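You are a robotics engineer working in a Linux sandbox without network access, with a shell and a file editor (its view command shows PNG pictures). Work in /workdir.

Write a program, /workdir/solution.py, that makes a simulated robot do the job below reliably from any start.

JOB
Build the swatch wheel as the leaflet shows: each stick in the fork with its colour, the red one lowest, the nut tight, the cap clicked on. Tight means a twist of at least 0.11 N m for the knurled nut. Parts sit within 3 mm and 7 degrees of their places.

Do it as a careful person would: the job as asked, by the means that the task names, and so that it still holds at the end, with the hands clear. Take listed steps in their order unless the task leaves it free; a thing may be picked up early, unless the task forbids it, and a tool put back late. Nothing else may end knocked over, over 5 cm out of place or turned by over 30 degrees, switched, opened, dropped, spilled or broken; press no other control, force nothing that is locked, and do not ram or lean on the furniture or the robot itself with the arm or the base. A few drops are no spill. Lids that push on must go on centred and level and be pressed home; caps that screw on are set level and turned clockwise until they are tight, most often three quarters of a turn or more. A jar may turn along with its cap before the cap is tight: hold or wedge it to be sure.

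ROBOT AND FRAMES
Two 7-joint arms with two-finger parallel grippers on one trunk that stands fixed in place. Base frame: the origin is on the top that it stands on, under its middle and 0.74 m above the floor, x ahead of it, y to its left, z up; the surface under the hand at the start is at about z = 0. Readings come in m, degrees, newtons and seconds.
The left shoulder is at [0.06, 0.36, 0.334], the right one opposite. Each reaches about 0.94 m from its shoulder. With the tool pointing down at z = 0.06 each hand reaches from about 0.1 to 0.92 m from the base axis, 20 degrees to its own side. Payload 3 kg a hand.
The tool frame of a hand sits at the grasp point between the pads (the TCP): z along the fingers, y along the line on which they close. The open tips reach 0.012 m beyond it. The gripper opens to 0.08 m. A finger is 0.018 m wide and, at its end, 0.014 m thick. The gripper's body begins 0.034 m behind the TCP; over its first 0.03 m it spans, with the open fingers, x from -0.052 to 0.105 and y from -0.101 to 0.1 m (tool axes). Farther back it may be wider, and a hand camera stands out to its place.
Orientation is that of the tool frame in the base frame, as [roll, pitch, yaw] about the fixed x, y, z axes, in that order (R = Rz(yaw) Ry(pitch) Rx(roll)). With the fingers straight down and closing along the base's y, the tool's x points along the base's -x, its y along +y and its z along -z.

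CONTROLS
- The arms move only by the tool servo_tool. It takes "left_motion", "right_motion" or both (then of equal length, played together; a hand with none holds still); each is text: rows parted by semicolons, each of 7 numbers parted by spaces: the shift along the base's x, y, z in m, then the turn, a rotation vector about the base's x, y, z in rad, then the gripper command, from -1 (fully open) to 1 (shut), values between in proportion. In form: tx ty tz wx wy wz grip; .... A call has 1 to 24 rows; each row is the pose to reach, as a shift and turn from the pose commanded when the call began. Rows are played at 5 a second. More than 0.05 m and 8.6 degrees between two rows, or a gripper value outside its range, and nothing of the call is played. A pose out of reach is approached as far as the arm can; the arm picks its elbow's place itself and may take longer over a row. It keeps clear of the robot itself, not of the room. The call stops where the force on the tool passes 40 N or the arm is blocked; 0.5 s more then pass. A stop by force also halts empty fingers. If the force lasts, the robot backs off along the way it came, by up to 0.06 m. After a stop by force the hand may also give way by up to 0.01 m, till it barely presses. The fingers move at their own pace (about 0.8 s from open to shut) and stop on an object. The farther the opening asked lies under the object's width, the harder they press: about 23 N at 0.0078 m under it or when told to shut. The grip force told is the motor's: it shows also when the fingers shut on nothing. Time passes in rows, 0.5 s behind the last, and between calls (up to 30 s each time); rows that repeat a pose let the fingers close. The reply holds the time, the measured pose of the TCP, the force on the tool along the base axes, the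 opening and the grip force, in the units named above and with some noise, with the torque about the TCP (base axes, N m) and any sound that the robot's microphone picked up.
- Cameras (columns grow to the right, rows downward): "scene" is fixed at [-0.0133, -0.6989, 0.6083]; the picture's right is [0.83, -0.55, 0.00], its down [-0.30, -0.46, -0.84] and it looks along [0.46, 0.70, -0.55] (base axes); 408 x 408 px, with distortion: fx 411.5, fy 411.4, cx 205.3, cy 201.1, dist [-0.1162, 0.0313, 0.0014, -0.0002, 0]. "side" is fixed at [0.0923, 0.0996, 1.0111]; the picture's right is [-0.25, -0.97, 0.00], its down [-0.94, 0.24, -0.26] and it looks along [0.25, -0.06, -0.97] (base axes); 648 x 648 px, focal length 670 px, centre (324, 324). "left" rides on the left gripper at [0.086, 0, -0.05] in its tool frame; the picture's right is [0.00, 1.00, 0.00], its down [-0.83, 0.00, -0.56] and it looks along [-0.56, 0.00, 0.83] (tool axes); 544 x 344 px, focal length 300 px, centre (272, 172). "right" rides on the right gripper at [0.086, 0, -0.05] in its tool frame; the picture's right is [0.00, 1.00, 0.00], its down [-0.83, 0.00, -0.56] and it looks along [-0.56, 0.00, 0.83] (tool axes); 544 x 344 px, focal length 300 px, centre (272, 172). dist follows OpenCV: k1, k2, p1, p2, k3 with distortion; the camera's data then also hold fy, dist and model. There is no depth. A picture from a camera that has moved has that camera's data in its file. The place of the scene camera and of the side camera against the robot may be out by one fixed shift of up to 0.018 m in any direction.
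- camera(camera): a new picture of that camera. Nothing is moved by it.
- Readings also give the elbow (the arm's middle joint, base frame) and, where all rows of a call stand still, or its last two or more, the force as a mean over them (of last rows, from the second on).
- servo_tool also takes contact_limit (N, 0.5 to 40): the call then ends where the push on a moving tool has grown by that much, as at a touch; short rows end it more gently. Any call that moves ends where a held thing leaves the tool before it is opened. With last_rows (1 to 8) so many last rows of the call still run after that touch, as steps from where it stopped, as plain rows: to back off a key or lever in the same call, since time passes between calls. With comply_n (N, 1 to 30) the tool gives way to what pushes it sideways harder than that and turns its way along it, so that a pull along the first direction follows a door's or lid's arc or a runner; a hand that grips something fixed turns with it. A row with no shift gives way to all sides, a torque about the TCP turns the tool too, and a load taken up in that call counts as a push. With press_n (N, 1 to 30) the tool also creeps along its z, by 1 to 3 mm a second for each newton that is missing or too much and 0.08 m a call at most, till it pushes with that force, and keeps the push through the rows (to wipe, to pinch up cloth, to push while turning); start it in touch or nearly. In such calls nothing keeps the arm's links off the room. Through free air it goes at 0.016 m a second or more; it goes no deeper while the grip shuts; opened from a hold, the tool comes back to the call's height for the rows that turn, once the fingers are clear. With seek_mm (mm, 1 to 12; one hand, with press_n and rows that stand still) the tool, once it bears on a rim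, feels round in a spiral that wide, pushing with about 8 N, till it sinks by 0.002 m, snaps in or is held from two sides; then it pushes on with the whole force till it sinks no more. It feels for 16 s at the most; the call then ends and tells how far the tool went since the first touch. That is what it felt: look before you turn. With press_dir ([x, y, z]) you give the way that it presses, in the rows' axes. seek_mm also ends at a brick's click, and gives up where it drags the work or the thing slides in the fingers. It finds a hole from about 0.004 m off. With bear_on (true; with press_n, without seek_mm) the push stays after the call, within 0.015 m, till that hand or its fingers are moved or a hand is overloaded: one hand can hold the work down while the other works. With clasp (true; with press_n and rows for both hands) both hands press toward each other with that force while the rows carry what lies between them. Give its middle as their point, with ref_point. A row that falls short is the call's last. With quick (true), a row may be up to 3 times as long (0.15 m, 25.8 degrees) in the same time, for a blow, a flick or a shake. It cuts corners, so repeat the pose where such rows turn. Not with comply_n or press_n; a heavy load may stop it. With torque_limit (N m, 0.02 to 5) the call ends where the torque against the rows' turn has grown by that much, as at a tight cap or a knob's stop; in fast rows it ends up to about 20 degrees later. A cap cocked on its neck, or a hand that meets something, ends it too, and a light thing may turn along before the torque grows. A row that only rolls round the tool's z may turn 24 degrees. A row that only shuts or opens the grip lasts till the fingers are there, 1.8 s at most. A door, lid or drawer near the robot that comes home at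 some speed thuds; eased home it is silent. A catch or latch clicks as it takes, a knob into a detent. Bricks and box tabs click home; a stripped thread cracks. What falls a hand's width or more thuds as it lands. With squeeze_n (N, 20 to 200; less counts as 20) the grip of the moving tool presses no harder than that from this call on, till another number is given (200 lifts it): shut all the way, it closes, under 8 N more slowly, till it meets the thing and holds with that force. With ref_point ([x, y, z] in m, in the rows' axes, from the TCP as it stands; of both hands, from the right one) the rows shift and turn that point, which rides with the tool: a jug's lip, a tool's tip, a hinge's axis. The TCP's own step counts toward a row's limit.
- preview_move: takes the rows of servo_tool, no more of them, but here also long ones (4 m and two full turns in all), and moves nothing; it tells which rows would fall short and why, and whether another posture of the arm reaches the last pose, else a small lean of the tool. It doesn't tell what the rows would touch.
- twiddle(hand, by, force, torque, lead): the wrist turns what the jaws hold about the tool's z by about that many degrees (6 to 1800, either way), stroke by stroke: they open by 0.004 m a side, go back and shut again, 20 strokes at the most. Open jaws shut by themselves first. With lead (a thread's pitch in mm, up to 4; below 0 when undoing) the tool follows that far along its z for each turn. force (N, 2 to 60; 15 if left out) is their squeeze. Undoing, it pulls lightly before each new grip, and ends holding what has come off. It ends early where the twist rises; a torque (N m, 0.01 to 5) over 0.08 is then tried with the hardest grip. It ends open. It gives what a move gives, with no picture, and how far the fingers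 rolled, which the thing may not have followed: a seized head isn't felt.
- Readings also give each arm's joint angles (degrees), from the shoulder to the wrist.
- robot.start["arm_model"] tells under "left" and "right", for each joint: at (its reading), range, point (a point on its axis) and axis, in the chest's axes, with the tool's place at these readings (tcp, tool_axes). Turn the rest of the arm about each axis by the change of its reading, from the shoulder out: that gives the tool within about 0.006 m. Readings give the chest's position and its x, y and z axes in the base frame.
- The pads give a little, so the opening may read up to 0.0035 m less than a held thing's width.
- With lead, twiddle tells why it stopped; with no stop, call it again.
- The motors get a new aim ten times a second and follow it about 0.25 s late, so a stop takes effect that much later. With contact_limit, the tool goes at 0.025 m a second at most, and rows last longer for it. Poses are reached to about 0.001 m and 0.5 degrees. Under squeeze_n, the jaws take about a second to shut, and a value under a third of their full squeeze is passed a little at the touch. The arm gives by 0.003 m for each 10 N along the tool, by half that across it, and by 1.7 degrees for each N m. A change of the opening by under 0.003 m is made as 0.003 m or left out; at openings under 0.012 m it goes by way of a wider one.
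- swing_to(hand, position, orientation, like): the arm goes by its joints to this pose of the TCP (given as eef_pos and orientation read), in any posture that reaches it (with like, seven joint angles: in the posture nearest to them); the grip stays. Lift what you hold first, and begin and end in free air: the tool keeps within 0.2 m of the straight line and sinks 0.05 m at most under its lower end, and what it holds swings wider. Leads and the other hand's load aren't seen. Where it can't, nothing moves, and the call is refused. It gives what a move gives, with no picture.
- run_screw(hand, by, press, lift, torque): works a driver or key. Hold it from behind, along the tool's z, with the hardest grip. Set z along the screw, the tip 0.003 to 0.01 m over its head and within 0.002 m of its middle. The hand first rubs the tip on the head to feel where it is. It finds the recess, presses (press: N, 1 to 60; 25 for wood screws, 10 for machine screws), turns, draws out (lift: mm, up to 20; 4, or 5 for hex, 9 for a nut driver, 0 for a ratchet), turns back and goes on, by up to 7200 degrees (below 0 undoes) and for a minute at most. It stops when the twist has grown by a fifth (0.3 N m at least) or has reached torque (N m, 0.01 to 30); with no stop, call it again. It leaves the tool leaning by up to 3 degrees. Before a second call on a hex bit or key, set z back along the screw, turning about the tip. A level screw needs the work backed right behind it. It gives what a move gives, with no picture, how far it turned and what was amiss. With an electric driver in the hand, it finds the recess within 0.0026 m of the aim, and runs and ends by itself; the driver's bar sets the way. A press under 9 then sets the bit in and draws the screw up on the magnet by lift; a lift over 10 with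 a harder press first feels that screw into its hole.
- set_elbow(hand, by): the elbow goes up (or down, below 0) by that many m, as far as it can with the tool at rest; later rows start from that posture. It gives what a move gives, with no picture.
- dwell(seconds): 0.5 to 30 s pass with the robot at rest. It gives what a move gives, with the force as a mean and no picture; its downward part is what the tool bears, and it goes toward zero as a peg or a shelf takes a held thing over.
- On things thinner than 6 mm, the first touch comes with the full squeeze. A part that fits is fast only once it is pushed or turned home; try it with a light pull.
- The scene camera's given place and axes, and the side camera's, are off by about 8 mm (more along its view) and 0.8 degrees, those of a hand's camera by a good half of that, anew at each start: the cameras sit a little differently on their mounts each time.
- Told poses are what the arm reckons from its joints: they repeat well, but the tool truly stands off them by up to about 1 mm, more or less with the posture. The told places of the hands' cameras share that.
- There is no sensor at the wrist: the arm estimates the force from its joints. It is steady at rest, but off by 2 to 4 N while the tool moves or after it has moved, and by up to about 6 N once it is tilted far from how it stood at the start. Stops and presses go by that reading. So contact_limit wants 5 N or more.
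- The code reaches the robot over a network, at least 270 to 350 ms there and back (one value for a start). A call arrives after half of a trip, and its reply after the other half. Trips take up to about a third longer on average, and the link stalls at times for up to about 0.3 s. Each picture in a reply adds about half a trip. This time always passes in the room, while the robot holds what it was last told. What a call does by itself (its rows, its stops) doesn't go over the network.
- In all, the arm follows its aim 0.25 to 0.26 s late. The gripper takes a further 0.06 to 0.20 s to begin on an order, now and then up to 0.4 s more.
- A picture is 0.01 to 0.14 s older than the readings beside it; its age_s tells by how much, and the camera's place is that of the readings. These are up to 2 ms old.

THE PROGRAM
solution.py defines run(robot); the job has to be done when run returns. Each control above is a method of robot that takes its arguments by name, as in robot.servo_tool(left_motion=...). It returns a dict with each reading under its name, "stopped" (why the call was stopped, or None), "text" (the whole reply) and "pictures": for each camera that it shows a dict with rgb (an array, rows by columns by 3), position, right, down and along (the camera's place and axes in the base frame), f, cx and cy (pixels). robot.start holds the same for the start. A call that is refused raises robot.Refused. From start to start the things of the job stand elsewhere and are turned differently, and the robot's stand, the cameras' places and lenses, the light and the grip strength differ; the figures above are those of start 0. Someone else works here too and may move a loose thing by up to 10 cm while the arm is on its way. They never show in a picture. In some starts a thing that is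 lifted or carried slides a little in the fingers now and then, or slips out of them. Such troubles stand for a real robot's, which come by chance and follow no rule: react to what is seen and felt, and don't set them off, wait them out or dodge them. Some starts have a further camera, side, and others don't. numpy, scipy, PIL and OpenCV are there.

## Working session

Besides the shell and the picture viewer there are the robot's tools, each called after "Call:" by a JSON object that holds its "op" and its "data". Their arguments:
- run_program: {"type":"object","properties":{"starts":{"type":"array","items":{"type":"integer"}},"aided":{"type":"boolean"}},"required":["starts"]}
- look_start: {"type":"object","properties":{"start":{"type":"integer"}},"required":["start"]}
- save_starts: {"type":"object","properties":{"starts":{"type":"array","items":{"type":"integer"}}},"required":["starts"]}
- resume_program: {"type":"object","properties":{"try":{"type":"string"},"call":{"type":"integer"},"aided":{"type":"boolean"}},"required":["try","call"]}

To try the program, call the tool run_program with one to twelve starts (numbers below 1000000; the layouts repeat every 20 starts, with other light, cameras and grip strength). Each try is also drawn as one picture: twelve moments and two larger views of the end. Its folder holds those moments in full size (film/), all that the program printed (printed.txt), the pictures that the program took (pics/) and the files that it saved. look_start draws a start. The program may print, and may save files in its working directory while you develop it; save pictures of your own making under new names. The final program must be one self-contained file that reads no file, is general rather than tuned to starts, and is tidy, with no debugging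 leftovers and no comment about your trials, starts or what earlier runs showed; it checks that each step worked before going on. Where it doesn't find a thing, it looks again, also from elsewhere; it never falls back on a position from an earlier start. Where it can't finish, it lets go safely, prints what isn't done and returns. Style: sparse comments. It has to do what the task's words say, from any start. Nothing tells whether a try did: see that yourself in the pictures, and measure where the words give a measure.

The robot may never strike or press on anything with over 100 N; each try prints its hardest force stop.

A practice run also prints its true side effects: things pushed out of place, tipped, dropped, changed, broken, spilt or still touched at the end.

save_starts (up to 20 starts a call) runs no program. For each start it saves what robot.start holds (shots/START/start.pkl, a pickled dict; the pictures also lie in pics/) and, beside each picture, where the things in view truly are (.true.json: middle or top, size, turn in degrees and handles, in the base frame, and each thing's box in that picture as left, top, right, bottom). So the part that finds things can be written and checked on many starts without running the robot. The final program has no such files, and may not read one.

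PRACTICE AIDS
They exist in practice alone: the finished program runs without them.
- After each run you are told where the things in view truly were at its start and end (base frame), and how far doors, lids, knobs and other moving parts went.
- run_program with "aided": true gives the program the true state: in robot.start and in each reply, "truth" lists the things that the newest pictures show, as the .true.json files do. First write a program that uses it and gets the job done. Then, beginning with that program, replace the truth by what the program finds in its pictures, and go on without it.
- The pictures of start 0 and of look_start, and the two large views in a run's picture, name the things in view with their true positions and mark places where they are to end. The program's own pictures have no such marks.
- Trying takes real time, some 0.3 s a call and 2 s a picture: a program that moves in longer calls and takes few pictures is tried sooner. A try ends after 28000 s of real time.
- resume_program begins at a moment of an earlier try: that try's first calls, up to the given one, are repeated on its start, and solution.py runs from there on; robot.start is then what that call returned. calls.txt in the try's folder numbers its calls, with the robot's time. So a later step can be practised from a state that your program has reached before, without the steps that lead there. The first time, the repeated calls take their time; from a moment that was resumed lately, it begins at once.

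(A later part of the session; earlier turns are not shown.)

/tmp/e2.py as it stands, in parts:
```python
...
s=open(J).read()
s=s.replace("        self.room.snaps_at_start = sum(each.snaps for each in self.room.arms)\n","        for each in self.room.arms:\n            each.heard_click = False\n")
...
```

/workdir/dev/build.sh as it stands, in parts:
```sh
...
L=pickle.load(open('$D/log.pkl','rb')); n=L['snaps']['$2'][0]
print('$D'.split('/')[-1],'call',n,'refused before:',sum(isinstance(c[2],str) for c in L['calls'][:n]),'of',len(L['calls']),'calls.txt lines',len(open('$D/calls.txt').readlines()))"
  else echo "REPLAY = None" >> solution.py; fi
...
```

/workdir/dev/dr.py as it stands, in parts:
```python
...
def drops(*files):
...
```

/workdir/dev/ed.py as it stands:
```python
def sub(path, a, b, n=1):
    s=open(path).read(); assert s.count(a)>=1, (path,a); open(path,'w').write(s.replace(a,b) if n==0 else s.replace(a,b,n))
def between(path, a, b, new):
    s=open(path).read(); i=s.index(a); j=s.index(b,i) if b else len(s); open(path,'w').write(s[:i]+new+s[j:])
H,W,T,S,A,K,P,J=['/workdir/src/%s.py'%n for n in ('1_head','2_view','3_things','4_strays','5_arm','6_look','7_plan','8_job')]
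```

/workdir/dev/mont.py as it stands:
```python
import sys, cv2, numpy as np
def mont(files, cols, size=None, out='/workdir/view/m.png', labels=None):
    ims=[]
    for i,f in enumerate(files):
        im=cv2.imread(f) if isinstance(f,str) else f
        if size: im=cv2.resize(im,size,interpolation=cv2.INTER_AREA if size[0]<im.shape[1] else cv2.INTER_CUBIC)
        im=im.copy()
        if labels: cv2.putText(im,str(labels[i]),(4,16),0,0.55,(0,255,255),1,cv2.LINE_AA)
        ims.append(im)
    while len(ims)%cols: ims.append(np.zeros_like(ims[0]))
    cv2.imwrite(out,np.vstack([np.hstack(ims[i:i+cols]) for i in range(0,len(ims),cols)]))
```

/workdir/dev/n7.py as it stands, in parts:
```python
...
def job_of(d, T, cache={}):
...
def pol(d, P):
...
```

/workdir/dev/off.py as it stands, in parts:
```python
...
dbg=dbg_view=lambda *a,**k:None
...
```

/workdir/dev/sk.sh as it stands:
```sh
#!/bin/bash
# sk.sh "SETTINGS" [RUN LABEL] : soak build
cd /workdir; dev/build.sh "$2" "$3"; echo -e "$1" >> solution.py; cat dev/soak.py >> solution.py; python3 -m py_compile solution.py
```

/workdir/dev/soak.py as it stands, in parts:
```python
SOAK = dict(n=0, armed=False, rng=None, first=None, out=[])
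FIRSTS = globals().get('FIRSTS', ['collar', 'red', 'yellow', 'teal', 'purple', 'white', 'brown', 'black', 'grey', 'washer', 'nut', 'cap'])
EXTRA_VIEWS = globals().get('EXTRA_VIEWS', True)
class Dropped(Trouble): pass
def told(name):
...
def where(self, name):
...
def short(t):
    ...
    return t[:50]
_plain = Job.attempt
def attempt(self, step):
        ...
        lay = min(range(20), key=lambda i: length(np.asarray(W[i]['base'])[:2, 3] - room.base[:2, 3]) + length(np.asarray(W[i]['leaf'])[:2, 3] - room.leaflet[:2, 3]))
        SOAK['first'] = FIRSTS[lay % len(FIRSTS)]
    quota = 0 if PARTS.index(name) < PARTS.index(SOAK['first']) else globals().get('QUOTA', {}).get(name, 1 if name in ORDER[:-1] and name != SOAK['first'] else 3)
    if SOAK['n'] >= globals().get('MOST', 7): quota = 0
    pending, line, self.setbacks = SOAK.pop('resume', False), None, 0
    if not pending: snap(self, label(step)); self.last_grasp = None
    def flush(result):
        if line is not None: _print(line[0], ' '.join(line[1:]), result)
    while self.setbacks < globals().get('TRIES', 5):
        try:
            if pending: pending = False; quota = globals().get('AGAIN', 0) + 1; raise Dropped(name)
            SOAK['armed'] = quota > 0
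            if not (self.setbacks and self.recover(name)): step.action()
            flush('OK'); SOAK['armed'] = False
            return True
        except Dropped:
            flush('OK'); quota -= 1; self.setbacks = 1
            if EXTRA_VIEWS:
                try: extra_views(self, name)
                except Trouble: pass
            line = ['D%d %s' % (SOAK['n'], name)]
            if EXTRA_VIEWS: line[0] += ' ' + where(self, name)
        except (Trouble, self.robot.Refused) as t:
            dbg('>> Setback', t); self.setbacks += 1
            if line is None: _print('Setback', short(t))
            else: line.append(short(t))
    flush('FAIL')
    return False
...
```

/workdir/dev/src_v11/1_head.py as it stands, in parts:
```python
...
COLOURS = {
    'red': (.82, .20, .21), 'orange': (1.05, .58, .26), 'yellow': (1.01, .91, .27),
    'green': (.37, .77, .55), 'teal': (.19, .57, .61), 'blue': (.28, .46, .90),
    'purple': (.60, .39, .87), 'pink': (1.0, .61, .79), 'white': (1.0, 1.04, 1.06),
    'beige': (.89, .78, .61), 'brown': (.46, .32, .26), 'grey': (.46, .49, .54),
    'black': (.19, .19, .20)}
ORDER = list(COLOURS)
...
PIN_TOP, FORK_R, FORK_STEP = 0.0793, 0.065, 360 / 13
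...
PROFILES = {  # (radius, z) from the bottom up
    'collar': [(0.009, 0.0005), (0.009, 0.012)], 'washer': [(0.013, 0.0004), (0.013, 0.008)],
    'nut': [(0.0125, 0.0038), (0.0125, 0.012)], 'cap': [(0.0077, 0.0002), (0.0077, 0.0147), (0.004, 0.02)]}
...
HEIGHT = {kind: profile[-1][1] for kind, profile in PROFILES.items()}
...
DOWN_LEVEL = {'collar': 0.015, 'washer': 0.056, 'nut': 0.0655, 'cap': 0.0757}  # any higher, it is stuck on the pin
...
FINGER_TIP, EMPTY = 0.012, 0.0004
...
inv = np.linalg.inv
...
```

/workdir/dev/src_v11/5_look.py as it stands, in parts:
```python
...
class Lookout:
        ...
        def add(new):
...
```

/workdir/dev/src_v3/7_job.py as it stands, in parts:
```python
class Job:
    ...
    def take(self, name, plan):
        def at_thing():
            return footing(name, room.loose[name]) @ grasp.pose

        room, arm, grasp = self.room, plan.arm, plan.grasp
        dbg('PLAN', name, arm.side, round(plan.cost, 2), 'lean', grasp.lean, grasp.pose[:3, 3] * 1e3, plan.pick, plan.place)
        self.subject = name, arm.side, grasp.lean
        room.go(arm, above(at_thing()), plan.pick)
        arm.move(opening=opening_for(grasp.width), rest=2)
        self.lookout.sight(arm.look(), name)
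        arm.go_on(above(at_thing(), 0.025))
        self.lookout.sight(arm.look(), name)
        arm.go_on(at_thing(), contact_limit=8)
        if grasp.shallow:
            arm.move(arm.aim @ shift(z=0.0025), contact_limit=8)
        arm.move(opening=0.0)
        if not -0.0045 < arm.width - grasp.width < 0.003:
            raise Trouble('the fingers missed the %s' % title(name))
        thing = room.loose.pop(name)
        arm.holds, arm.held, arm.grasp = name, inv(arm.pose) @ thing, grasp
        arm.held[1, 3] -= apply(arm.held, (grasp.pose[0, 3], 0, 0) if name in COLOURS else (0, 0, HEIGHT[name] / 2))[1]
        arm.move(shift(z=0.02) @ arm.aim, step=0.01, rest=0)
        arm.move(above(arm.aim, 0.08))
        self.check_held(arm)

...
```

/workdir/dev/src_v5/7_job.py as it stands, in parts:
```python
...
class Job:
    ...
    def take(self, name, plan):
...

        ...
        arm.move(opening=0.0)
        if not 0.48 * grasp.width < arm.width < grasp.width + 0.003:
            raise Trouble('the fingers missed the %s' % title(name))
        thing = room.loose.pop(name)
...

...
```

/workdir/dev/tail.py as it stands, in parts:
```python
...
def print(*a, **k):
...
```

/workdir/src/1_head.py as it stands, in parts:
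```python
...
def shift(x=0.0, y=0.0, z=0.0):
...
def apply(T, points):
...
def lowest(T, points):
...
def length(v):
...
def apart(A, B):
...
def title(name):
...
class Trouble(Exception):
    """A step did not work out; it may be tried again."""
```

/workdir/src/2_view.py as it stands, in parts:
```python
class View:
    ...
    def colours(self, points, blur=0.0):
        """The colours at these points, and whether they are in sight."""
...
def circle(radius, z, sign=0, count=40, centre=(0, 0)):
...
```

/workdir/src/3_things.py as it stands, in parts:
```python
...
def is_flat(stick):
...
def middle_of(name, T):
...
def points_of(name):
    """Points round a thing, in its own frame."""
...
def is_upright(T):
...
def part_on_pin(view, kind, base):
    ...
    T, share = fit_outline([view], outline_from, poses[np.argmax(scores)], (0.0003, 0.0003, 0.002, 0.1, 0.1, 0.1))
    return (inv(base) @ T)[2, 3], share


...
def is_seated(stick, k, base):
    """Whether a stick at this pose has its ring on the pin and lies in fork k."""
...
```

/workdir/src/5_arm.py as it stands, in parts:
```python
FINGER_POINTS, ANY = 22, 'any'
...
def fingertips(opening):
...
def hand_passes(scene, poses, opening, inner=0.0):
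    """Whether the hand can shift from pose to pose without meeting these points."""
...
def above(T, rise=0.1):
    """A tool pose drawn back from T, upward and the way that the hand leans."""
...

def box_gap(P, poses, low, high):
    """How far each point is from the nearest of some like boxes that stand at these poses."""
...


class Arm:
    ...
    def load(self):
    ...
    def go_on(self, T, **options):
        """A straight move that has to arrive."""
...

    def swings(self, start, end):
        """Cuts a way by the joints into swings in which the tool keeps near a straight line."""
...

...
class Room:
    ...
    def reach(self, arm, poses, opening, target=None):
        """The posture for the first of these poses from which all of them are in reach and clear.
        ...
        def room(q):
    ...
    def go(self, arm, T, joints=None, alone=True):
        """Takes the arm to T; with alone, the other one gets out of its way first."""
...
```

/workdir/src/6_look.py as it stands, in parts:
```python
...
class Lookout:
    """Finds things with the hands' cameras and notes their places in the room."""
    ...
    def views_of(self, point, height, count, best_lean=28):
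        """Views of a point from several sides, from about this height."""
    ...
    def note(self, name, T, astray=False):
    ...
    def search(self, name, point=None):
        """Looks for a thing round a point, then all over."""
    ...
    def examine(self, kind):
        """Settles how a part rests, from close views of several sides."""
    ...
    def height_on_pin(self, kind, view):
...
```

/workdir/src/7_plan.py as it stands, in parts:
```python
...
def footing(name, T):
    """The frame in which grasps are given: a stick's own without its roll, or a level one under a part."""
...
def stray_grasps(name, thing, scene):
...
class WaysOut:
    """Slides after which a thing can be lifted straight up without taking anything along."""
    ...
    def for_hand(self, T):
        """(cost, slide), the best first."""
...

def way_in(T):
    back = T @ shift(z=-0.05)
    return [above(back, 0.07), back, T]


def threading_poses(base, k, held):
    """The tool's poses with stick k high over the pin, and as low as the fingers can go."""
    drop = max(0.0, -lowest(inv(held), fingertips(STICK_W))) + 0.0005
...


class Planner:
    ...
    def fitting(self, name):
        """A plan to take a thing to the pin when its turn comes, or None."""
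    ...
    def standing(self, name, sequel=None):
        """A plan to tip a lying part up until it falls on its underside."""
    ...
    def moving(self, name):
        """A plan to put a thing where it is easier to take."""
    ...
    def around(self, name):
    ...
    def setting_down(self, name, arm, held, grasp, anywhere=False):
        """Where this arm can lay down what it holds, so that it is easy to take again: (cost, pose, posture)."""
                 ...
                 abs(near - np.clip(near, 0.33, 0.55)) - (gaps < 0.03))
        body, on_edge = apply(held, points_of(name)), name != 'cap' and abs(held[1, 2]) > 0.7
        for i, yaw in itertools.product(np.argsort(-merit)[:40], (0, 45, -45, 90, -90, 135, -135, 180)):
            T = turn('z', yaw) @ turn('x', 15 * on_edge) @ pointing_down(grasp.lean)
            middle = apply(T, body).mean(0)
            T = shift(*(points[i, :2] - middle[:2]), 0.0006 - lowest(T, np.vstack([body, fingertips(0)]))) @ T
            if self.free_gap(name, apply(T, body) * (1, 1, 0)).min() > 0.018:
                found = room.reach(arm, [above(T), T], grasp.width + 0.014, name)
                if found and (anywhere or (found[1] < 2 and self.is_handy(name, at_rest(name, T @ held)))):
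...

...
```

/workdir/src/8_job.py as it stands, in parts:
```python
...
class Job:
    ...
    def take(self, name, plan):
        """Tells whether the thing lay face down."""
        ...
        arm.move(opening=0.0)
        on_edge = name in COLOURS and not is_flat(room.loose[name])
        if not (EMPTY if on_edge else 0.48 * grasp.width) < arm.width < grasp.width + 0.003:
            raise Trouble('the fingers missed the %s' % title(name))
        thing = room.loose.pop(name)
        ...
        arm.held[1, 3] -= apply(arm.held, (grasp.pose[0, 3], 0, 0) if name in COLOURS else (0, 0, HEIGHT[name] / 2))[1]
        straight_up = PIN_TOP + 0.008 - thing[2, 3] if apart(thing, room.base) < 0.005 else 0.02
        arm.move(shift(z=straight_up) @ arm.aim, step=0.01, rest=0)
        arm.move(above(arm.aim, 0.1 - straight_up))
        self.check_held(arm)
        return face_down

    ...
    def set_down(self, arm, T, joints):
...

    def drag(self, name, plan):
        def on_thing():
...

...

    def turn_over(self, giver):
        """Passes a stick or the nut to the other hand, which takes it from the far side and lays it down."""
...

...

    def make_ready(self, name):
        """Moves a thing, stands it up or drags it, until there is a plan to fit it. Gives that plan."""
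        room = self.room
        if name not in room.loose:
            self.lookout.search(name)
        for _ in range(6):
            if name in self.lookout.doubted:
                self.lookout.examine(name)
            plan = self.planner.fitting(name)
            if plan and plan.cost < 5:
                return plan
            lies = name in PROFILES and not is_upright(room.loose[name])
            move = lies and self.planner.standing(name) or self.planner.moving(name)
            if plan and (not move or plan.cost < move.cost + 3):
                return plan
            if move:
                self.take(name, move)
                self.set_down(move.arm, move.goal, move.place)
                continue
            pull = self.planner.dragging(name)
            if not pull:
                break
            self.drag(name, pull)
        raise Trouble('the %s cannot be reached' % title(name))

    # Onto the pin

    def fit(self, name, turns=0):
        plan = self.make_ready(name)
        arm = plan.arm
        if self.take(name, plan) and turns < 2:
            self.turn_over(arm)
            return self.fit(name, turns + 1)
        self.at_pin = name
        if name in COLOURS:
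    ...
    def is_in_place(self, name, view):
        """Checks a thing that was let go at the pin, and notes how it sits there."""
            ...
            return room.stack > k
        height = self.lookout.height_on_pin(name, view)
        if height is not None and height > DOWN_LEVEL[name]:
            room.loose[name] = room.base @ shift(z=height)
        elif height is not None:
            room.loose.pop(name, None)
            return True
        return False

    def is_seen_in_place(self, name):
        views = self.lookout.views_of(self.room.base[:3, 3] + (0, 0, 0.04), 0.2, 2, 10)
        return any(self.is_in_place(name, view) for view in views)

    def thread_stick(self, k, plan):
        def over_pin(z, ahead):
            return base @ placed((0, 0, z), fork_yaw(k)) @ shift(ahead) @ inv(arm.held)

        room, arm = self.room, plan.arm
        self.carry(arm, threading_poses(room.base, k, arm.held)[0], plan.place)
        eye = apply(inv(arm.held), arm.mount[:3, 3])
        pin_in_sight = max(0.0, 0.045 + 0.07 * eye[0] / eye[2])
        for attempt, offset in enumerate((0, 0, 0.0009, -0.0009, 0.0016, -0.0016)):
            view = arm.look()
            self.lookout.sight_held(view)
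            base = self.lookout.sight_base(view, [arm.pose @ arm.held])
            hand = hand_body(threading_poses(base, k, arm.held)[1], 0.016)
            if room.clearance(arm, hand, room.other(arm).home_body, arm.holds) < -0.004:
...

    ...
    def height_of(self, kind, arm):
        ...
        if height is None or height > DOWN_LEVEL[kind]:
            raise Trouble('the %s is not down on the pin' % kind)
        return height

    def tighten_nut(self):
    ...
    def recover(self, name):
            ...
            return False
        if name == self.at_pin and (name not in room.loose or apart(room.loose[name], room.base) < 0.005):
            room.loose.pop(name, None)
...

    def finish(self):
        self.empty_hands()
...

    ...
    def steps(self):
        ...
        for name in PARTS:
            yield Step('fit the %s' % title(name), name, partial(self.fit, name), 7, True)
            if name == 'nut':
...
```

```bash
cd /workdir/dev; cat > n11.py <<'E'
from n7 import *
R = pickle.load(open('/tmp/n5.pkl', 'rb'))
d=[d for d in drops() if d.id==sys.argv[1]][0]; j=job_of(d,R[d.id][0]); room=j.room; name=d.name; thing=room.loose[name]; scene=j.planner.around(name)
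t0=time.process_time(); G=sorted(stray_grasps(name, thing, scene), key=lambda g: g.cost); print(len(G), time.process_time()-t0); W=WaysOut(name,thing,scene); rise=PIN_TOP + 0.015 - lowest(thing, points_of(name))
for g in G[:int(sys.argv[2])]:
    T=footing(name,thing)@g.pose; t0=time.process_time(); held=inv(T)@thing
    for arm in room.arms:
        pick=room.reach(arm,way_in(T),g.opening,ANY)
        if not pick: print(' nopick', arm.side, g.lean); continue
        ok=[s for c,s in W.for_hand(T) if hand_passes(scene,[T,shift(*s)@T,shift(*s[:2],rise)@T],g.width,g.width)]
        rr=[bool(room.reach(arm,[shift(*s[:2],rise)@T,shift(*s)@T,T],g.width,ANY)) for s in ok[:3]]
        t1=time.process_time(); a=j.planner.setting_down(name,arm,held,g); t2=time.process_time(); b=j.planner.setting_down(name,arm,held,g,True)
        print('%.1f'%g.cost,arm.side,g.lean,round(g.width*1e3),round(pick[1],1),len(ok),rr,bool(a),bool(b),held[1,2].round(2),'%.1f %.1f %.1f'%(t1-t0,t2-t1,time.process_time()-t2))
E
OMP_NUM_THREADS=1 timeout 400 python3 n11.py 306/3 6
```

```text
57 4.916290065
6.0 left 25 8 0.5 67 [True, True, True] False False -0.83 0.3 0.9 0.9
6.0 right 25 8 0.2 67 [True, True, True] False False -0.83 2.3 0.7 0.7
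6.0 left -24 8 0.6 67 [True, True, True] False False 0.83 0.3 0.8 0.8
6.0 right -24 8 0.2 67 [True, True, True] False False 0.83 2.1 0.7 0.7
6.1 left 25 8 0.5 67 [True, True, True] False False -0.83 0.3 0.8 0.8
6.1 right 25 8 0.2 67 [True, True, True] False False -0.83 2.2 0.7 0.8
6.1 left 25 8 0.5 67 [True, True, True] False False -0.83 0.3 0.8 0.9
6.1 right 25 8 0.2 67 [True, True, True] False False -0.83 2.3 0.8 0.8
6.1 left -24 8 0.6 67 [True, True, True] False False 0.83 0.3 0.8 0.8
6.1 right -24 8 0.2 67 [True, True, True] False False 0.83 2.3 0.7 0.7
6.1 left -24 8 0.6 67 [True, True, True] False False 0.83 0.3 0.8 0.8
6.1 right -24 8 0.2 67 [True, True, True] False False 0.83 2.3 0.8 0.8
```

```bash
cd /workdir/dev; python3 - <<'E'
from ed import *
sub(P,"""        body, on_edge = apply(held, points_of(name)), name != 'cap' and abs(held[1, 2]) > 0.7
""","""        body, on_edge = apply(held, points_of(name)), name != 'cap' and abs(held[1, 2]) > 0.7
        opening = grasp.width + 0.014
""")
sub(P,"np.vstack([body, fingertips(0)]))) @ T","np.vstack([body, fingertips(opening)]))) @ T")
sub(P,"room.reach(arm, [above(T), T], grasp.width + 0.014, name)","room.reach(arm, [above(T), T], opening, name)")
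E
OMP_NUM_THREADS=1 timeout 400 python3 n7.py 306/3 305/3 
```

```text
305/3 beige   r159 k 9.9 z 1 r cost 3.2/10.2 lean   0 slant  0 w11+10 s tip [69  0 -1] slide [0 0 0]  7s
306/3 brown   r 29 k12.1 z41 r cost 6.1/6.4 lean  25 slant 21 w 8+ 5   tip [66 -6 -4] slide [0 0 0]  25s
```

```bash
cd /workdir/dev; python3 - <<'E'
from ed import *
sub(J,"""        on_edge = name in COLOURS and not is_flat(room.loose[name])
        if not (EMPTY if on_edge else 0.48 * grasp.width) < arm.width < grasp.width + 0.003:
""","""        if not 0.48 * grasp.width < arm.width < grasp.width + 0.003:
""")
sub(J,"""        straight_up = PIN_TOP + 0.008 - thing[2, 3] if apart(thing, room.base) < 0.005 else 0.02
        arm.move(shift(z=straight_up) @ arm.aim, step=0.01, rest=0)
        arm.move(above(arm.aim, 0.1 - straight_up))
""","""        arm.move(shift(z=0.02) @ arm.aim, step=0.01, rest=0)
        arm.move(above(arm.aim, 0.08))
""")
between(J,"    def drag(self, name, plan):","    def turn_over(","""    def reach_in(self, name, plan):
        \"\"\"Brings the fingers to just before their place at a thing that lies awkwardly. Gives that place.\"\"\"
        arm, grasp = plan.arm, plan.grasp
        high, back, T = way_in(footing(name, self.room.loose[name]) @ grasp.pose)
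        dbg('REACH', name, arm.side, round(plan.cost, 2), 'lean', grasp.lean, 'w', grasp.width, grasp.opening, (inv(self.room.loose[name]) @ T)[:3, 3] * 1e3, grasp.shallow, ((plan.way[0] if plan.way else plan.goal) - T)[:3, 3] * 1e3)
        self.last_grasp = name, arm.side, grasp.lean
        self.room.go(arm, high, plan.pick)
        arm.move(opening=grasp.opening, rest=4)
        arm.go_on(back, step=0.005, contact_limit=8)
        arm.go_on(T @ shift(z=-0.004), step=0.003, contact_limit=8)
        return T

    def free(self, name, plan):
        \"\"\"Slides a thing out from among others and lays it on the bare top.\"\"\"
        room, arm, grasp = self.room, plan.arm, plan.grasp
        try:
            T = self.reach_in(name, plan)
            arm.move(T @ shift(z=0.002 * grasp.shallow), step=0.001, contact_limit=6)
            arm.move(opening=0.0)
            if not (EMPTY if name in COLOURS else 0.48 * grasp.width) < arm.width < grasp.width + 0.004:
                raise Trouble('the fingers missed the %s' % title(name))
            for pose in plan.way:
                arm.go_on(pose, step=0.003, contact_limit=10)
                if arm.width < EMPTY:
                    raise Trouble('the %s slipped out of the fingers' % title(name))
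        except Trouble:
            arm.move(opening=grasp.opening)
            arm.back_out()
            raise
        arm.holds, arm.held, arm.grasp = name, inv(T) @ room.loose.pop(name), grasp
        arm.move(shift(z=0.03) @ arm.aim)
        self.set_down(arm, plan.goal, plan.place)
        self.lookout.search(name, middle_of(name, room.loose[name]))

    def drag(self, name, plan):
        arm = plan.arm
        try:
            T = self.reach_in(name, plan)
            way = (plan.goal - T)[:3, 3]
            arm.move(shift(z=-0.004) @ T, step=0.001, contact_limit=6)
            arm.move(shift(*way) @ arm.aim, step=0.004, press_n=6, press_dir=[0, 0, -1])
        finally:
            arm.back_out()
        self.lookout.search(name, middle_of(name, self.room.loose[name]) + way)

""")
between(J,"    def make_ready(self, name):","    # Onto the pin","""    def make_ready(self, name):
        \"\"\"Frees a thing, moves it or stands it up, until there is a plan to fit it. Gives that plan.\"\"\"
        room, planner = self.room, self.planner
        if name not in room.loose:
            self.lookout.search(name)
        for _ in range(8):
            if name in room.astray:
                self.get_out(name)
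                continue
            if name in self.lookout.doubted:
                self.lookout.examine(name)
            plan = planner.fitting(name)
            if plan and plan.cost < 5:
                return plan
            lies = name in PROFILES and not is_upright(room.loose[name])
            move = lies and planner.standing(name) or planner.moving(name)
            if plan and (not move or plan.cost < move.cost + 3):
                return plan
            if move:
                self.take(name, move)
                self.set_down(move.arm, move.goal, move.place)
            else:
                self.lookout.search(name, middle_of(name, room.loose[name]))
                room.astray.add(name)
        raise Trouble('the %s cannot be laid ready' % title(name))

    def get_out(self, name):
        for choose, do in ((self.planner.freeing, self.free), (self.planner.dragging, self.drag)):
            plan = choose(name)
            if plan:
                return do(name, plan)
        raise Trouble('the %s cannot be reached' % title(name))

""")
between(J,"        height = self.lookout.height_on_pin(name, view)\n        if height is not None and height > DOWN","    def thread_stick(","""        height = self.lookout.height_on_pin(name, view)
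        room.on_pin.pop(name, None)
        if height is not None and height > DOWN_LEVEL[name]:
            self.lookout.note(name, room.base @ shift(z=height), astray=True)
        elif height is not None:
            room.loose.pop(name, None)
            room.on_pin[name] = height
        return name in room.on_pin

    def is_found_in_place(self, name, point):
        \"\"\"Looks for a thing that has been at the pin: there first, then round a point.\"\"\"
        room = self.room
        room.loose.pop(name, None)
        if name in PROFILES:
            for view in self.lookout.views_of(room.base[:3, 3] + (0, 0, 0.04), 0.2, 2, 10):
                if self.is_in_place(name, view):
                    return True
        if name not in room.loose:
            self.lookout.search(name, point)
        if name in COLOURS and is_seated(room.loose[name], room.stack, room.base):
            room.loose.pop(name)
            room.stack += 1
        return name not in room.loose

""")
sub(J,"""            raise Trouble('the %s is not down on the pin' % kind)
""","""            raise Trouble('the %s is not down on the pin' % kind)
        self.room.on_pin[kind] = height
""")
between(J,"        if name == self.at_pin and (name not in","    def finish(","""        point = middle_of(name, room.loose[name]) if name in room.loose else self.last_seen
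        if name != self.at_pin:
            self.lookout.search(name, point)
        elif self.is_found_in_place(name, point):
            return True
        if name == 'nut' and room.stack and not self.is_found_in_place('washer', room.base[:3, 3]):
            self.fit('washer')  # a falling nut can throw it off
        return False

""")
sub(A,"""    def swings(self""","""    def back_out(self):
        for T in way_in(self.aim)[1::-1]:
            self.move(T, step=0.01)

    def swings(self""")
between(P,"def way_in(T):","def threading_poses(","")
sub(A,"def box_gap(","""def way_in(T):
    \"\"\"The poses by which the hand comes to T among other things: last along its fingers.\"\"\"
    back = T @ shift(z=-0.05)
    return [above(back, 0.07), back, T]


def box_gap(""")
E
grep -n "astray" ../src/*.py | cut -c1-170
```

```text
../src/5_arm.py:226:        self.on_pin, self.astray = {}, set()  # the heights of the fitted parts; what lies awkwardly
../src/6_look.py:189:    def note(self, name, T, astray=False):
../src/6_look.py:191:        self.room.astray.discard(name)
../src/6_look.py:193:        if astray:
../src/6_look.py:194:            self.room.astray.add(name)
../src/6_look.py:249:                dbg('search found', name, room.loose[name][:3, 3] * 1e3, name in room.astray)
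../src/7_plan.py:156:            poses, target = (way_in(T), ANY) if name in room.astray else ([above(T), T], name)
../src/7_plan.py:310:        failures, astray, self.failures, self.room.astray = self.failures, self.room.astray, Counter(), set()
../src/7_plan.py:318:            self.room.loose, self.failures, self.room.astray = loose, failures, astray
../src/8_job.py:153:            if name in room.astray:
../src/8_job.py:170:                room.astray.add(name)
../src/8_job.py:208:            self.lookout.note(name, room.base @ shift(z=height), astray=True)
```

```bash
cd /workdir/dev; cat off.py; ls ../runs | awk -F_ '{print $1}' | sort | uniq -c | awk '{printf "%s:%s ", $2, $1}'; echo; ls ../runs/*/log.pkl | awk -F/ '{print $3}' | awk -F_ '{print $1}' | uniq -c | awk '{printf "%s:%s ", $2, $1}'; df -h /workdir | tail -1
```

```text
import sys,glob,pickle,time,types; sys.path.insert(0,'/workdir/dev')
import numpy as np, cv2
dbg=dbg_view=lambda *a,**k:None
for f in sorted(glob.glob('/workdir/src/[1-8]*.py')): exec(compile(open(f).read(),f,'exec'))
from data import survey,truth,start
from mont import mont
np.set_printoptions(precision=2,suppress=True,linewidth=170)
def told_pose(r,side):
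    T=shift(*r[side+'_eef_pos']); T[:3,:3]=Rotation.from_euler('xyz',r[side+'_orientation'],degrees=True).as_matrix(); return T
def told_cam(p):
    T=shift(*p['position']); T[:3,:3]=Rotation.from_matrix(np.c_[p['right'],p['down'],p['along']]).as_matrix(); return T
def old_views(log):
    arms={}; out=[]
    for l in log:
        side=l['side']; pic=l['pic'] if 'pic' in l else l['pictures'][side]; T=told_pose(l['arm'],side)
        if side not in arms:
            m=np.median(pic['rgb'].reshape(-1,3),0)/TABLE_TINT
            arms[side]=types.SimpleNamespace(mount=inv(T)@told_cam(pic),gains=(m.mean()/m).astype('float32'),finger_margin=50,side=side)
        a=arms[side]; a.pose=T; a.width=l['arm'][side+'_gripper_width']; out.append(View(pic,a))
    return out
def draw(view,items,k=1,crop=None,rot=True):
    im=cv2.resize((255*(np.clip(view.image(),0,255)/255)**.8).astype('uint8')[:,:,::-1],None,fx=k,fy=k,interpolation=cv2.INTER_CUBIC)
    for P,col in items:
        for u,v in (view.project(P)+.5)*k-.5:
            if 0<=u<im.shape[1]-1 and 0<=v<im.shape[0]-1: im[int(round(v)),int(round(u))]=col
    if crop is not None:
        u,v=((view.project(np.array(crop[0]))+.5)*k).astype(int); im=cv2.getRectSubPix(im,crop[1],(float(u),float(v)))
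    return cv2.rotate(im,cv2.ROTATE_180) if rot else im
def run_dir(n): return sorted(glob.glob('/workdir/runs/%s*'%n))[-1]
def load(n):
    L=pickle.load(open(run_dir(n)+'/log.pkl','rb')); V=[]
    last={v['side']:v for v in L['views']}
    for v in L['views']:
        a=types.SimpleNamespace(side=v['side'],pose=v['tool'],width=v['width'],mount=last[v['side']]['mount'],gains=last[v['side']]['gains'],finger_margin=6)
        w=View(L['calls'][v['call']][2]['pictures'][v['side']],a); w.tag=v['tag']; w.call=v['call']; V.append(w)
    return L,V
def pts(T,o): return apply(T,o[:,:3])
def show(V,idx,cols=3,k=1,out='/workdir/view/a.png'):
    mont([draw(V[i],[]) for i in idx],cols,None if cols<=3 else (1632//cols,1032//cols),out,['%d %s'%(i,V[i].tag) for i in idx])
def recal(L,V,B=None,upto=None,verbose=False):
    B=L['base'] if B is None else B
    for side in ('left','right'):
        W=[v for v in V if v.arm.side==side]; seen=[]
        for v in W:
            if upto is not None and v.call>upto: continue
            b,sh=fit_base(v,B,loose=True)
            if sh>.75 and v.colours(pts(b,base_outline(v,b,())))[1].mean()>.55: seen.append((v.tool,inv(v.camera)@b))
        told=W[0].arm.mount
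        def misses(x):
            rows=[x[:3]/.01,x[3:6]/.015,x[8:9]/.0002]
            for tool,base in seen:
                e=inv(placed(x[6:9],x[9]))@tool@nudged(told,x)@base; far=length(base[:3,3])**2
                rows+=[e[:3,3]/(.0003+far*np.array([.003,.003,.008])),rotvec(e)/(.015,.015,.003)]
            return np.concatenate(rows)
        f=least_squares(misses,np.r_[np.zeros(6),B[:3,3],yaw_of(B)],loss='soft_l1',x_scale=[.001]*9+[.1])
        if verbose: print(side,len(seen),f.x[:9]*1e3,'cost %.1f'%f.cost)
        for v in W: v.arm.mount=nudged(told,f.x)
    return placed((*f.x[6:8],0),f.x[9])
def zoom(v,c,outl,size=270,span=.04):
    k=size/(span*300/length(v.eye-c)); im=draw(v,[],k,(c,(size,size)),rot=False)
    for P,col in outl:
        for u in (v.project(P)-v.project(c))*k+(size-1)/2: cv2.circle(im,tuple(int(round(a)) for a in u),1,col,-1)
    return cv2.rotate(im,cv2.ROTATE_180)
def zpart(v,kind,T,**k): return zoom(v,middle_of(kind,T),[(pts(T,part_outline(kind,v.eye_in(T))),(0,0,255))],**k)
def states(n):
    L,V=load(n); S=pickle.load(open(run_dir(n)+'/states.pkl','rb'))
    for v,s in zip(V,S): v.s=types.SimpleNamespace(**s); v.run=n; v.arm.holds,v.arm.held=s['holds'],s['held']
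    return L,V
RUNS=['036_start101','036_start102','036_start105','036_start115']+['038_start%d'%s for s in (103,106,107,108,109,110,111)]
def dataset(f='/workdir/dev/held.pkl'):
    out=[]
    for d in pickle.load(open(f,'rb')):
        v=object.__new__(View); v.__dict__.update(d); out.append(v)
    return out
def job_at(run,label,L=None):
    import io
    L=L or pickle.load(open(run_dir(run)+'/log.pkl','rb')); rb=types.SimpleNamespace(start=L['start'],Refused=KeyError)
    class U(pickle.Unpickler):
        def persistent_load(s,p): return rb if p=='robot' else globals()[p]
    job=U(io.BytesIO(L['snaps'][label][2])).load(); fresh=Job(rb)
    for a,b in list(zip(fresh.room.arms,job.room.arms))+[(getattr(fresh,n),getattr(job,n)) for n in ('room','lookout','planner')]+[(fresh,job)]:
        for k,v in a.__dict__.items(): b.__dict__.setdefault(k,v)
    return job
def desc(p): return p and '%s%d%s@%.0f(%.1f)'%(p.arm.side[0],p.grasp.lean,'s'*p.grasp.shallow,p.grasp.pose[0,3]*1e3,p.cost)
Grasp.__new__.__defaults__=(None,)
002:1 003:1 004:1 005:1 006:1 007:1 008:1 009:10 010:9 011:1 012:1 013:1 014:1 015:1 016:1 017:5 018:1 019:1 020:1 021:1 022:1 023:1 024:1 025:1 026:1 027:1 028:1 029:1 030:1 031:1 032:1 033:1 034:1 035:4 036:4 037:1 038:8 039:3 040:1 041:1 042:8 043:4 044:1 045:1 046:1 047:4 048:1 049:4 050:1 051:1 052:10 053:1 054:10 055:10 056:1 057:1 058:1 059:1 060:1 061:10 062:12 
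006:1 008:1 009:10 010:9 012:1 013:1 014:1 015:1 016:1 017:5 018:1 019:1 020:1 021:1 022:1 023:1 024:1 025:1 026:1 027:1 028:1 029:1 030:1 031:1 032:1 033:1 034:1 035:4 036:4 037:1 038:8 039:3 040:1 041:1 042:8 043:4 044:1 045:1 046:1 047:4 048:1 049:4 050:1 051:1 053:1 056:1 057:1 058:1 059:1 060:1 062:12 /dev/vda        252G   14G   69G  17% /
```

```bash
cd /workdir/dev; cat > n12.py <<'E'
from off import *
import re
for d in sorted(glob.glob('/workdir/runs/04[29]_*')+glob.glob('/workdir/runs/062_*')):
    n=d.split('/')[-1]; L,V=load(n); view=None; base=None; rows={}
    for l in open(d+'/dbg.txt'):
        m=re.match(r'\[\d+\] view (\d+)',l)
        if m: view=V[int(m[1])]
        m=re.match(r'\[\d+\] base \[(.*?)\]',l)
        if m: base=np.array(m[1].split(),float)/1e3
        m=re.match(r'\[\d+\] on pin (\w+) (\S+) (\S+)',l)
        if m and m[1] in ('nut','washer') and float(m[3])>.45:
            z=float(m[2])/1e3; T=shift(*base)@shift(z=z)
            rgb,seen=view.colours(apply(T,circle(0.008,HEIGHT[m[1]])[:,:3])); lg=np.log(np.median(rgb[seen],0)+5)
            rows.setdefault(m[1],[]).append((z*1e3,lg[0]-lg[1],lg[1]-lg[2]))
    print(n,*['| %s n%d RG %.2f..%.2f GB %.2f..%.2f'%(k,len(r),*[f(np.array(r)[:,i]) for i in (1,2) for f in (np.min,np.max)]) for k,r in rows.items()], [np.round(x,2).tolist() for x in rows.get('nut',[]) if x[2]<0 and x[1]>.1][:3])
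E
OMP_NUM_THREADS=1 python3 n12.py
```

```text
042_start112 | washer n1 RG 0.30..0.30 GB -0.19..-0.19 | nut n21 RG 0.15..0.19 GB 0.60..0.66 []
042_start113 | washer n1 RG 0.31..0.31 GB -0.21..-0.21 | nut n20 RG 0.16..0.19 GB 0.55..0.65 []
042_start114 | washer n1 RG 0.34..0.34 GB -0.19..-0.19 | nut n20 RG 0.18..0.21 GB 0.59..0.65 []
042_start116 | washer n1 RG 0.34..0.34 GB -0.18..-0.18 | nut n20 RG 0.16..0.20 GB 0.57..0.66 []
042_start117 | washer n1 RG 0.31..0.31 GB -0.22..-0.22 | nut n19 RG 0.15..0.18 GB 0.58..0.65 []
042_start118 | washer n1 RG 0.34..0.34 GB -0.19..-0.19 | nut n20 RG 0.19..0.22 GB 0.59..0.66 []
042_start119 | washer n1 RG 0.27..0.27 GB -0.19..-0.19 | nut n21 RG 0.19..0.21 GB 0.59..0.72 []
042_start120 | washer n1 RG 0.32..0.32 GB -0.18..-0.18 | nut n20 RG 0.15..0.17 GB 0.56..0.67 []
049_start121 | washer n1 RG 0.33..0.33 GB -0.19..-0.19 | nut n21 RG 0.19..0.21 GB 0.65..0.75 []
049_start122 | washer n1 RG 0.33..0.33 GB -0.17..-0.17 | nut n20 RG 0.17..0.20 GB 0.61..0.69 []
049_start124 | washer n1 RG 0.33..0.33 GB -0.19..-0.19 | nut n4 RG 0.01..0.17 GB 0.05..0.29 []
049_start129 | washer n1 RG 0.33..0.33 GB -0.18..-0.18 | nut n20 RG 0.17..0.20 GB 0.59..0.69 []
062_start300 []
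062_start301 []
062_start302 | washer n1 RG 0.33..0.33 GB -0.18..-0.18 | nut n20 RG 0.16..0.19 GB 0.59..0.66 []
062_start303 []
062_start304 | washer n1 RG 0.33..0.33 GB -0.19..-0.19 | nut n20 RG 0.14..0.19 GB 0.55..0.66 []
062_start305 []
062_start306 []
062_start307 | washer n1 RG 0.35..0.35 GB -0.18..-0.18 | nut n20 RG 0.19..0.22 GB 0.60..0.66 []
062_start308 []
062_start309 []
062_start310 | washer n1 RG 0.31..0.31 GB -0.20..-0.20 | nut n4 RG 0.31..0.32 GB -0.21..-0.20 [[57.36, 0.32, -0.2], [57.07, 0.31, -0.21], [57.35, 0.31, -0.2]]
062_start311 | washer n1 RG 0.32..0.32 GB -0.19..-0.19 | nut n20 RG 0.15..0.17 GB 0.56..0.64 []
```

```bash
cd /workdir/dev; python3 - <<'E'
from ed import *
sub(T,"""    return (inv(base) @ T)[2, 3], share
""","""    _, green, blue = np.median(view.colours(apply(T, circle(0.008, HEIGHT[kind])[:, :3]))[0], 0)
    is_washer = blue > 1.1 * green
    return (inv(base) @ T)[2, 3], 0.0 if kind == 'nut' and is_washer else share
""")
sub(J,"""        if name not in room.loose:
            self.lookout.search(name, point)
        if name in COLOURS and is_seated""","""        if name not in room.loose:
            self.lookout.search(name, point)
        if name in COLOURS and is_seated""")
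sub(J,"partial(self.fit, name), 7, True)","partial(self.fit, name), 10, True)")
E
cd ..; dev/build.sh; python3 dev/lint.py 2>&1 | tail -30; grep -n "drop" runs/062_start30[0-2]/dbg.txt | head -30
```

```text
2421 solution.py
undefined set()
unused {'persistent_load', '__getattr__', '_', 'persistent_id', 'reducer_override'} {'__defaults__'}
unknown attrs {'__dict__'}
long [806, 2362, 2379, 2381, 2395, 2408]
runs/062_start300/dbg.txt:220:[159] ==== STEP drop1 collar
runs/062_start301/dbg.txt:239:[169] ==== STEP drop1 red
runs/062_start301/dbg.txt:300:[220] ==== STEP drop2 orange
runs/062_start301/dbg.txt:458:[346] ==== STEP drop3 yellow
runs/062_start301/dbg.txt:619:[475] ==== STEP drop4 green
runs/062_start301/dbg.txt:669:[517] ==== STEP drop5 teal
runs/062_start301/dbg.txt:791:[612] ==== STEP drop6 blue
runs/062_start302/dbg.txt:429:[310] ==== STEP drop1 yellow
runs/062_start302/dbg.txt:522:[388] ==== STEP drop2 yellow
runs/062_start302/dbg.txt:596:[451] ==== STEP drop3 yellow
runs/062_start302/dbg.txt:761:[584] ==== STEP drop4 green
runs/062_start302/dbg.txt:820:[635] ==== STEP drop5 teal
runs/062_start302/dbg.txt:1096:[863] ==== STEP drop6 blue
```

```bash
cd /workdir/dev; cat n5.py; python3 - <<'E'
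from n7 import *
R = pickle.load(open('/tmp/n5.pkl', 'rb'))
for d in drops():
    T=R[d.id][0]
    print(d.id, '%-7s'%d.name, pol(d, middle_of(d.name,T)), 'ring '+pol(d,T[:3,3]) if d.name in COLOURS else '', 'up %.2f'%T[2,2], 'seated' if d.name in COLOURS and is_seated(T,ORDER.index(d.name),d.base) else '')
E
```

```text
from dr import *
def items_of(d):
    it = [('base', d.base)] + [('rack', T) for T in d.racks] + list(d.loose.items()) + [(ORDER[k], d.base @ seat(k)) for k in range(d.stack)]
    return it + [(p, d.base @ shift(z=HOME_LEVEL[p])) for p in PROFILES if PARTS.index(p) < PARTS.index(d.name)]
def scene_of(items): return np.vstack([np.c_[apply(T, CLOUDS[n][:, :3]), CLOUDS[n][:, 3:]] for n, T in items])
def leaf(L): return apply(L, [(t * LEAFLET_DEPTH - 0.006, y, t * LEAFLET_H) for t, y in grid(np.linspace(0, 1, 15), np.linspace(-0.222, 0.222, 15))])
def places_of(base):
    P = np.mgrid[-0.04:0.75:0.003, -0.64:0.64:0.003, 0.001:0.025:0.003].reshape(3, -1).T
    Q = np.mgrid[-0.17:0.17:0.003, -0.17:0.17:0.003, 0.025:0.08:0.003].reshape(3, -1).T + base[:3, 3]
    return np.vstack([P, Q])
def tilt(T): return np.degrees(np.arccos(abs(T[2, 2])))
def report(d, T):
    if d.truth is None: return 'at %s' % (middle_of(d.name, T) * 1e3).round()
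    t = d.truth; c = apply(T, (0.0555, 0, 0)) if d.name in COLOURS else middle_of(d.name, T)
    return 'd%s yaw %4.0f tilt %3.0f/%3.0f' % (((c - t['centre']) * 1e3).round().astype(int), wrap(yaw_of(T) - t['yaw']) if d.name in COLOURS else 0, tilt(T), min(t['tilt'], 180 - t['tilt']))
if __name__ == '__main__':
    out = {}; print({k: len(v) for k, v in CLOUDS.items()})
    for d in drops():
        if sys.argv[1:] and d.id not in sys.argv[1:]: continue
        t0 = time.process_time(); c = scene_of(items_of(d)); E = [Clues(v, d.name, c, leaf(d.leaflet)) for v in d.V]
        P = places_of(d.base); g, s = improve(E[:4], d.name, guesses(E[:4], d.name, P))
        g, s2 = improve(E, d.name, guesses(E, d.name, P[length(P - middle_of(d.name, g)) < 0.07])); T, share = settle(d.V, d.name, g); out[d.id] = T, share
        print(d.id, '%-7s' % d.name, '%4.0f %4.0f' % (s, s2), report(d, T), '%.2f %.0fs' % (share, time.process_time() - t0))
    if not sys.argv[1:]: pickle.dump(out, open('/tmp/n5.pkl', 'wb'))
300/1 collar  r 52 k 5.1 z17  up 1.00 
301/1 red     r 72 k 0.0 z25 ring r 22 k 0.4 z45 up 0.90 
301/2 orange  r 78 k 9.6 z19 ring r133 k 9.8 z21 up 0.99 
301/3 yellow  r 62 k 2.5 z19 ring r 11 k 3.9 z29 up 0.98 
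301/4 green   r 79 k 3.6 z15 ring r 28 k 2.9 z26 up 0.97 
301/5 teal    r 48 k 7.1 z46 ring r 65 k 9.1 z50 up 1.00 
301/6 blue    r 66 k 4.5 z23 ring r 13 k 4.8 z40 up 0.81 
302/1 yellow  r115 k 3.8 z 1 ring r141 k 4.6 z 2 up 1.00 
302/2 yellow  r 62 k 2.0 z33 ring r 16 k 2.9 z60 up 0.87 
302/3 yellow  r106 k 1.3 z20 ring r 56 k 0.8 z35 up 0.92 
302/4 green   r 88 k 3.2 z24 ring r 40 k 2.6 z44 up 0.87 
302/5 teal    r 88 k 3.2 z24 ring r 39 k 2.6 z44 up 0.87 
302/6 blue    r129 k 4.9 z 8 ring r 76 k 4.7 z15 up 0.99 
303/1 teal    r 43 k 6.0 z19 ring r 39 k 9.0 z20 up 0.09 
304/1 purple  r 55 k 6.0 z38 ring r  9 k 9.1 z38 up 1.00 
304/2 purple  r130 k 5.3 z19 ring r 77 k 5.3 z35 up 0.95 
304/3 purple  r106 k11.2 z 1 ring r103 k12.3 z 2 up 1.00 
304/4 pink    r110 k 8.3 z 2 ring r 97 k 9.3 z 3 up 1.00 
304/5 white   r 46 k 5.9 z43 ring r 48 k 3.3 z36 up 0.97 
304/6 beige   r135 k 9.6 z 2 ring r107 k10.4 z 2 up 1.00 
305/1 white   r 47 k 6.6 z43 ring r 31 k 3.5 z43 up 0.87 
305/2 white   r156 k 3.1 z 1 ring r192 k 2.6 z 1 up 1.00 
305/3 beige   r159 k 9.9 z 2 ring r137 k10.6 z 2 up 1.00 
305/4 brown   r156 k 3.1 z-1 ring r133 k 3.8 z 1 up 0.99 
306/1 brown   r 26 k 6.0 z43 ring r 61 k 3.7 z39 up 0.97 
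306/2 brown   r 71 k 0.8 z32 ring r 88 k 2.2 z35 up 0.86 
306/3 brown   r 29 k12.1 z41 ring r 59 k 1.4 z32 up 0.74 
307/1 black   r 82 k 2.3 z28 ring r130 k 2.6 z 5 up 0.89 
307/2 black   r 26 k 2.6 z34 ring r 77 k 3.5 z40 up 0.97 
307/3 black   r 30 k12.9 z46 ring r 42 k 3.3 z36 up 0.91 
307/4 washer  r 41 k 2.1 z35  up 0.99 
307/5 washer  r 26 k 2.1 z35  up 0.99 
307/6 washer  r110 k 2.3 z 3  up 1.00 
308/1 grey    r114 k 3.1 z12 ring r148 k 2.4 z19 up 0.99 
308/2 grey    r 46 k11.3 z48 ring r 16 k 2.3 z38 up 0.74 
309/1 washer  r 49 k10.0 z51  up -1.00 
309/2 washer  r 47 k 3.9 z38  up -1.00 
309/3 washer  r 45 k 1.5 z32  up 0.98 
310/1 nut     r 79 k 7.1 z44  up 0.98 
311/1 cap     r195 k 7.8 z 7  up -0.09 
311/2 cap     r123 k 1.2 z 8  up -0.05 
311/3 cap     r121 k 2.5 z 9  up -0.02 
```

```bash
cd /workdir/dev; python3 - <<'E'
from ed import *
f='/workdir/dev/soak.py'
sub(f,"EXTRA_VIEWS = globals().get('EXTRA_VIEWS', True)","EXTRA_VIEWS = globals().get('EXTRA_VIEWS', False)")
sub(f,"_plain = Job.attempt","""_search = Lookout.search
def search(self, name, point=None):
    v0, room = len(LOG['views']), self.room
    try: _search(self, name, point)
    finally:
        t, T = told(name), room.loose.get(name)
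        LOG.setdefault('searches', []).append(dict(n=SOAK['n'], name=name, views=(v0, len(LOG['views'])), truth=t, base=room.base.copy(), stack=room.stack, leaflet=room.leaflet, racks=room.racks, loose=dict(room.loose), on_pin=dict(room.on_pin)))
        err = '' if T is None or not t else '%.0f' % (1e3 * length((apply(T, (0.0555, 0, 0)) if name in COLOURS else middle_of(name, T)) - t['centre']))
        text = '[%s%s]' % (where(self, name), '' if err in ('', '0', '1', '2') else ' err' + err)
        dbg('TRUTH', text)
        if not SOAK['out'] or ' z1 t0' not in text.replace('z2 ', 'z1 ') or 'err' in text: SOAK['out'].append(text)
Lookout.search = search
for _n in ('free', 'drag', 'turn_over'):
    def _wrap(self, *a, _f=getattr(Job, _n), _n=_n):
        SOAK['out'].append(_n[0].upper()); return _f(self, *a)
    setattr(Job, _n, _wrap)
_plain = Job.attempt""")
sub(f,"        if line is not None: _print(line[0], ' '.join(line[1:]), result)","        if line is not None: _print(line[0], ' '.join(SOAK['out']), result)\n        SOAK['out'].clear()")
sub(f,"            else: line.append(short(t))","            else: SOAK['out'].append(short(t))")
sub(f,"globals().get('TRIES', 5)","globals().get('TRIES', 7)")
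E
cd ..; dev/sk.sh "STEPS=1" 062_start301 "drop3 yellow"
```

```text
062_start301 call 346 refused before: 2 of 690 calls.txt lines 688
2421 solution.py
```

```bash
cd /workdir; sed -n '1p;342,347p' runs/062_start301/calls.txt | cut -c1-200; python3 - <<'E'
import pickle
L=pickle.load(open('/workdir/runs/062_start301/log.pkl','rb'))
for i in range(342,348): print(i+1,L['calls'][i][0],L['calls'][i][2].get('time'))
E
sed -i "s/'call',n,'refused before:',sum(isinstance(c\[2\],str) for c in L\['calls'\]\[:n\]),/'call',n-sum(isinstance(c[2],str) for c in L['calls'][:n]),/" dev/build.sh; dev/sk.sh "STEPS=1" 062_start301 "drop3 yellow"
```

```text
1 1.3 s servo_tool
342 691.7 s servo_tool
343 693.2 s servo_tool
344 694.6 s servo_tool
345 696.0 s servo_tool
346 702.1 s swing_to
347 703.9 s servo_tool
343 swing_to 690.5
344 servo_tool 691.7
345 servo_tool 693.2
346 servo_tool 694.6
347 servo_tool 696.0
348 swing_to 702.1
062_start301 call 344 of 690 calls.txt lines 688
2421 solution.py
```

Call:
{"op": "resume_program", "data": {"try": "062_start301", "call": 344, "aided": true}}

```text
start 301: the program ran to its end; ended at 1407 s after 304 calls; force stops 0; side effects: none; picture: runs/063_start301/film.png
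truly, at the start (base frame, m): hub collar middle [0.236, -0.119, 0.006], turned 27.0 degrees; red display stick middle [0.463, 0.165, 0.018], turned 22.0 degrees; orange display stick middle [0.343, -0.275, 0.018], turned 18.0 degrees; yellow display stick middle [0.427, 0.254, 0.018], turned 22.0 degrees; green display stick middle [0.487, 0.106, 0.018], turned 22.0 degrees; teal display stick middle [0.363, -0.336, 0.018], turned 18.0 degrees; blue display stick middle [0.451, 0.195, 0.018], turned 22.0 degrees; purple display stick middle [0.333, -0.245, 0.018], turned 18.0 degrees; pink display stick middle [0.383, -0.397, 0.018], turned 18.0 degrees; white display stick middle [0.475, 0.135, 0.018], turned 22.0 degrees; beige display stick middle [0.353, -0.306, 0.018], turned 18.0 degrees; brown display stick middle [0.439, 0.224, 0.018], turned 22.0 degrees; grey display stick middle [0.499, 0.076, 0.018], turned 22.0 degrees; black display stick middle [0.373, -0.366, 0.018], turned 18.0 degrees; hub washer middle [0.176, -0.021, 0.004], turned -4.0 degrees; knurled nut middle [0.222, -0.423, 0.006], turned -29.0 degrees
truly, at the end (base frame, m): hub collar middle [0.37, -0.1, 0.018], turned 23.0 degrees; red display stick middle [0.294, -0.1, 0.023], turned 177.0 degrees; orange display stick middle [0.21, 0.059, 0.001], turned 177.0 degrees; yellow display stick middle [0.338, -0.054, 0.031], turned 125.0 degrees; green display stick middle [0.487, 0.106, 0.018], turned 22.0 degrees; teal display stick middle [0.364, -0.336, 0.018], turned 18.0 degrees; blue display stick middle [0.451, 0.195, 0.018], turned 22.0 degrees; purple display stick middle [0.341, -0.25, 0.018], turned 1.0 degrees; pink display stick middle [0.383, -0.397, 0.018], turned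 18.0 degrees; white display stick middle [0.475, 0.135, 0.018], turned 22.0 degrees; beige display stick middle [0.354, -0.306, 0.018], turned 18.0 degrees; brown display stick middle [0.439, 0.224, 0.018], turned 22.0 degrees; grey display stick middle [0.499, 0.076, 0.018], turned 22.0 degrees; black display stick middle [0.373, -0.367, 0.018], turned 18.0 degrees; hub washer middle [0.176, -0.021, 0.004], turned -4.0 degrees; knurled nut middle [0.481, -0.3, 0.006], turned -139.0 degrees
D3 yellow [r64 k2.5 z15 t171] F [r195 k2.8 z1 t179] F [r194 k2.8 z1 t179] F [r214 k2.2 z1 t179] F [r249 k1.8 z1 t178 err75] F [r252 k1.8 z1 t178] F [r215 k2.3 z1 t179] T OK
The swatch wheel is built.
calls 650 views 129 cpu 68
```

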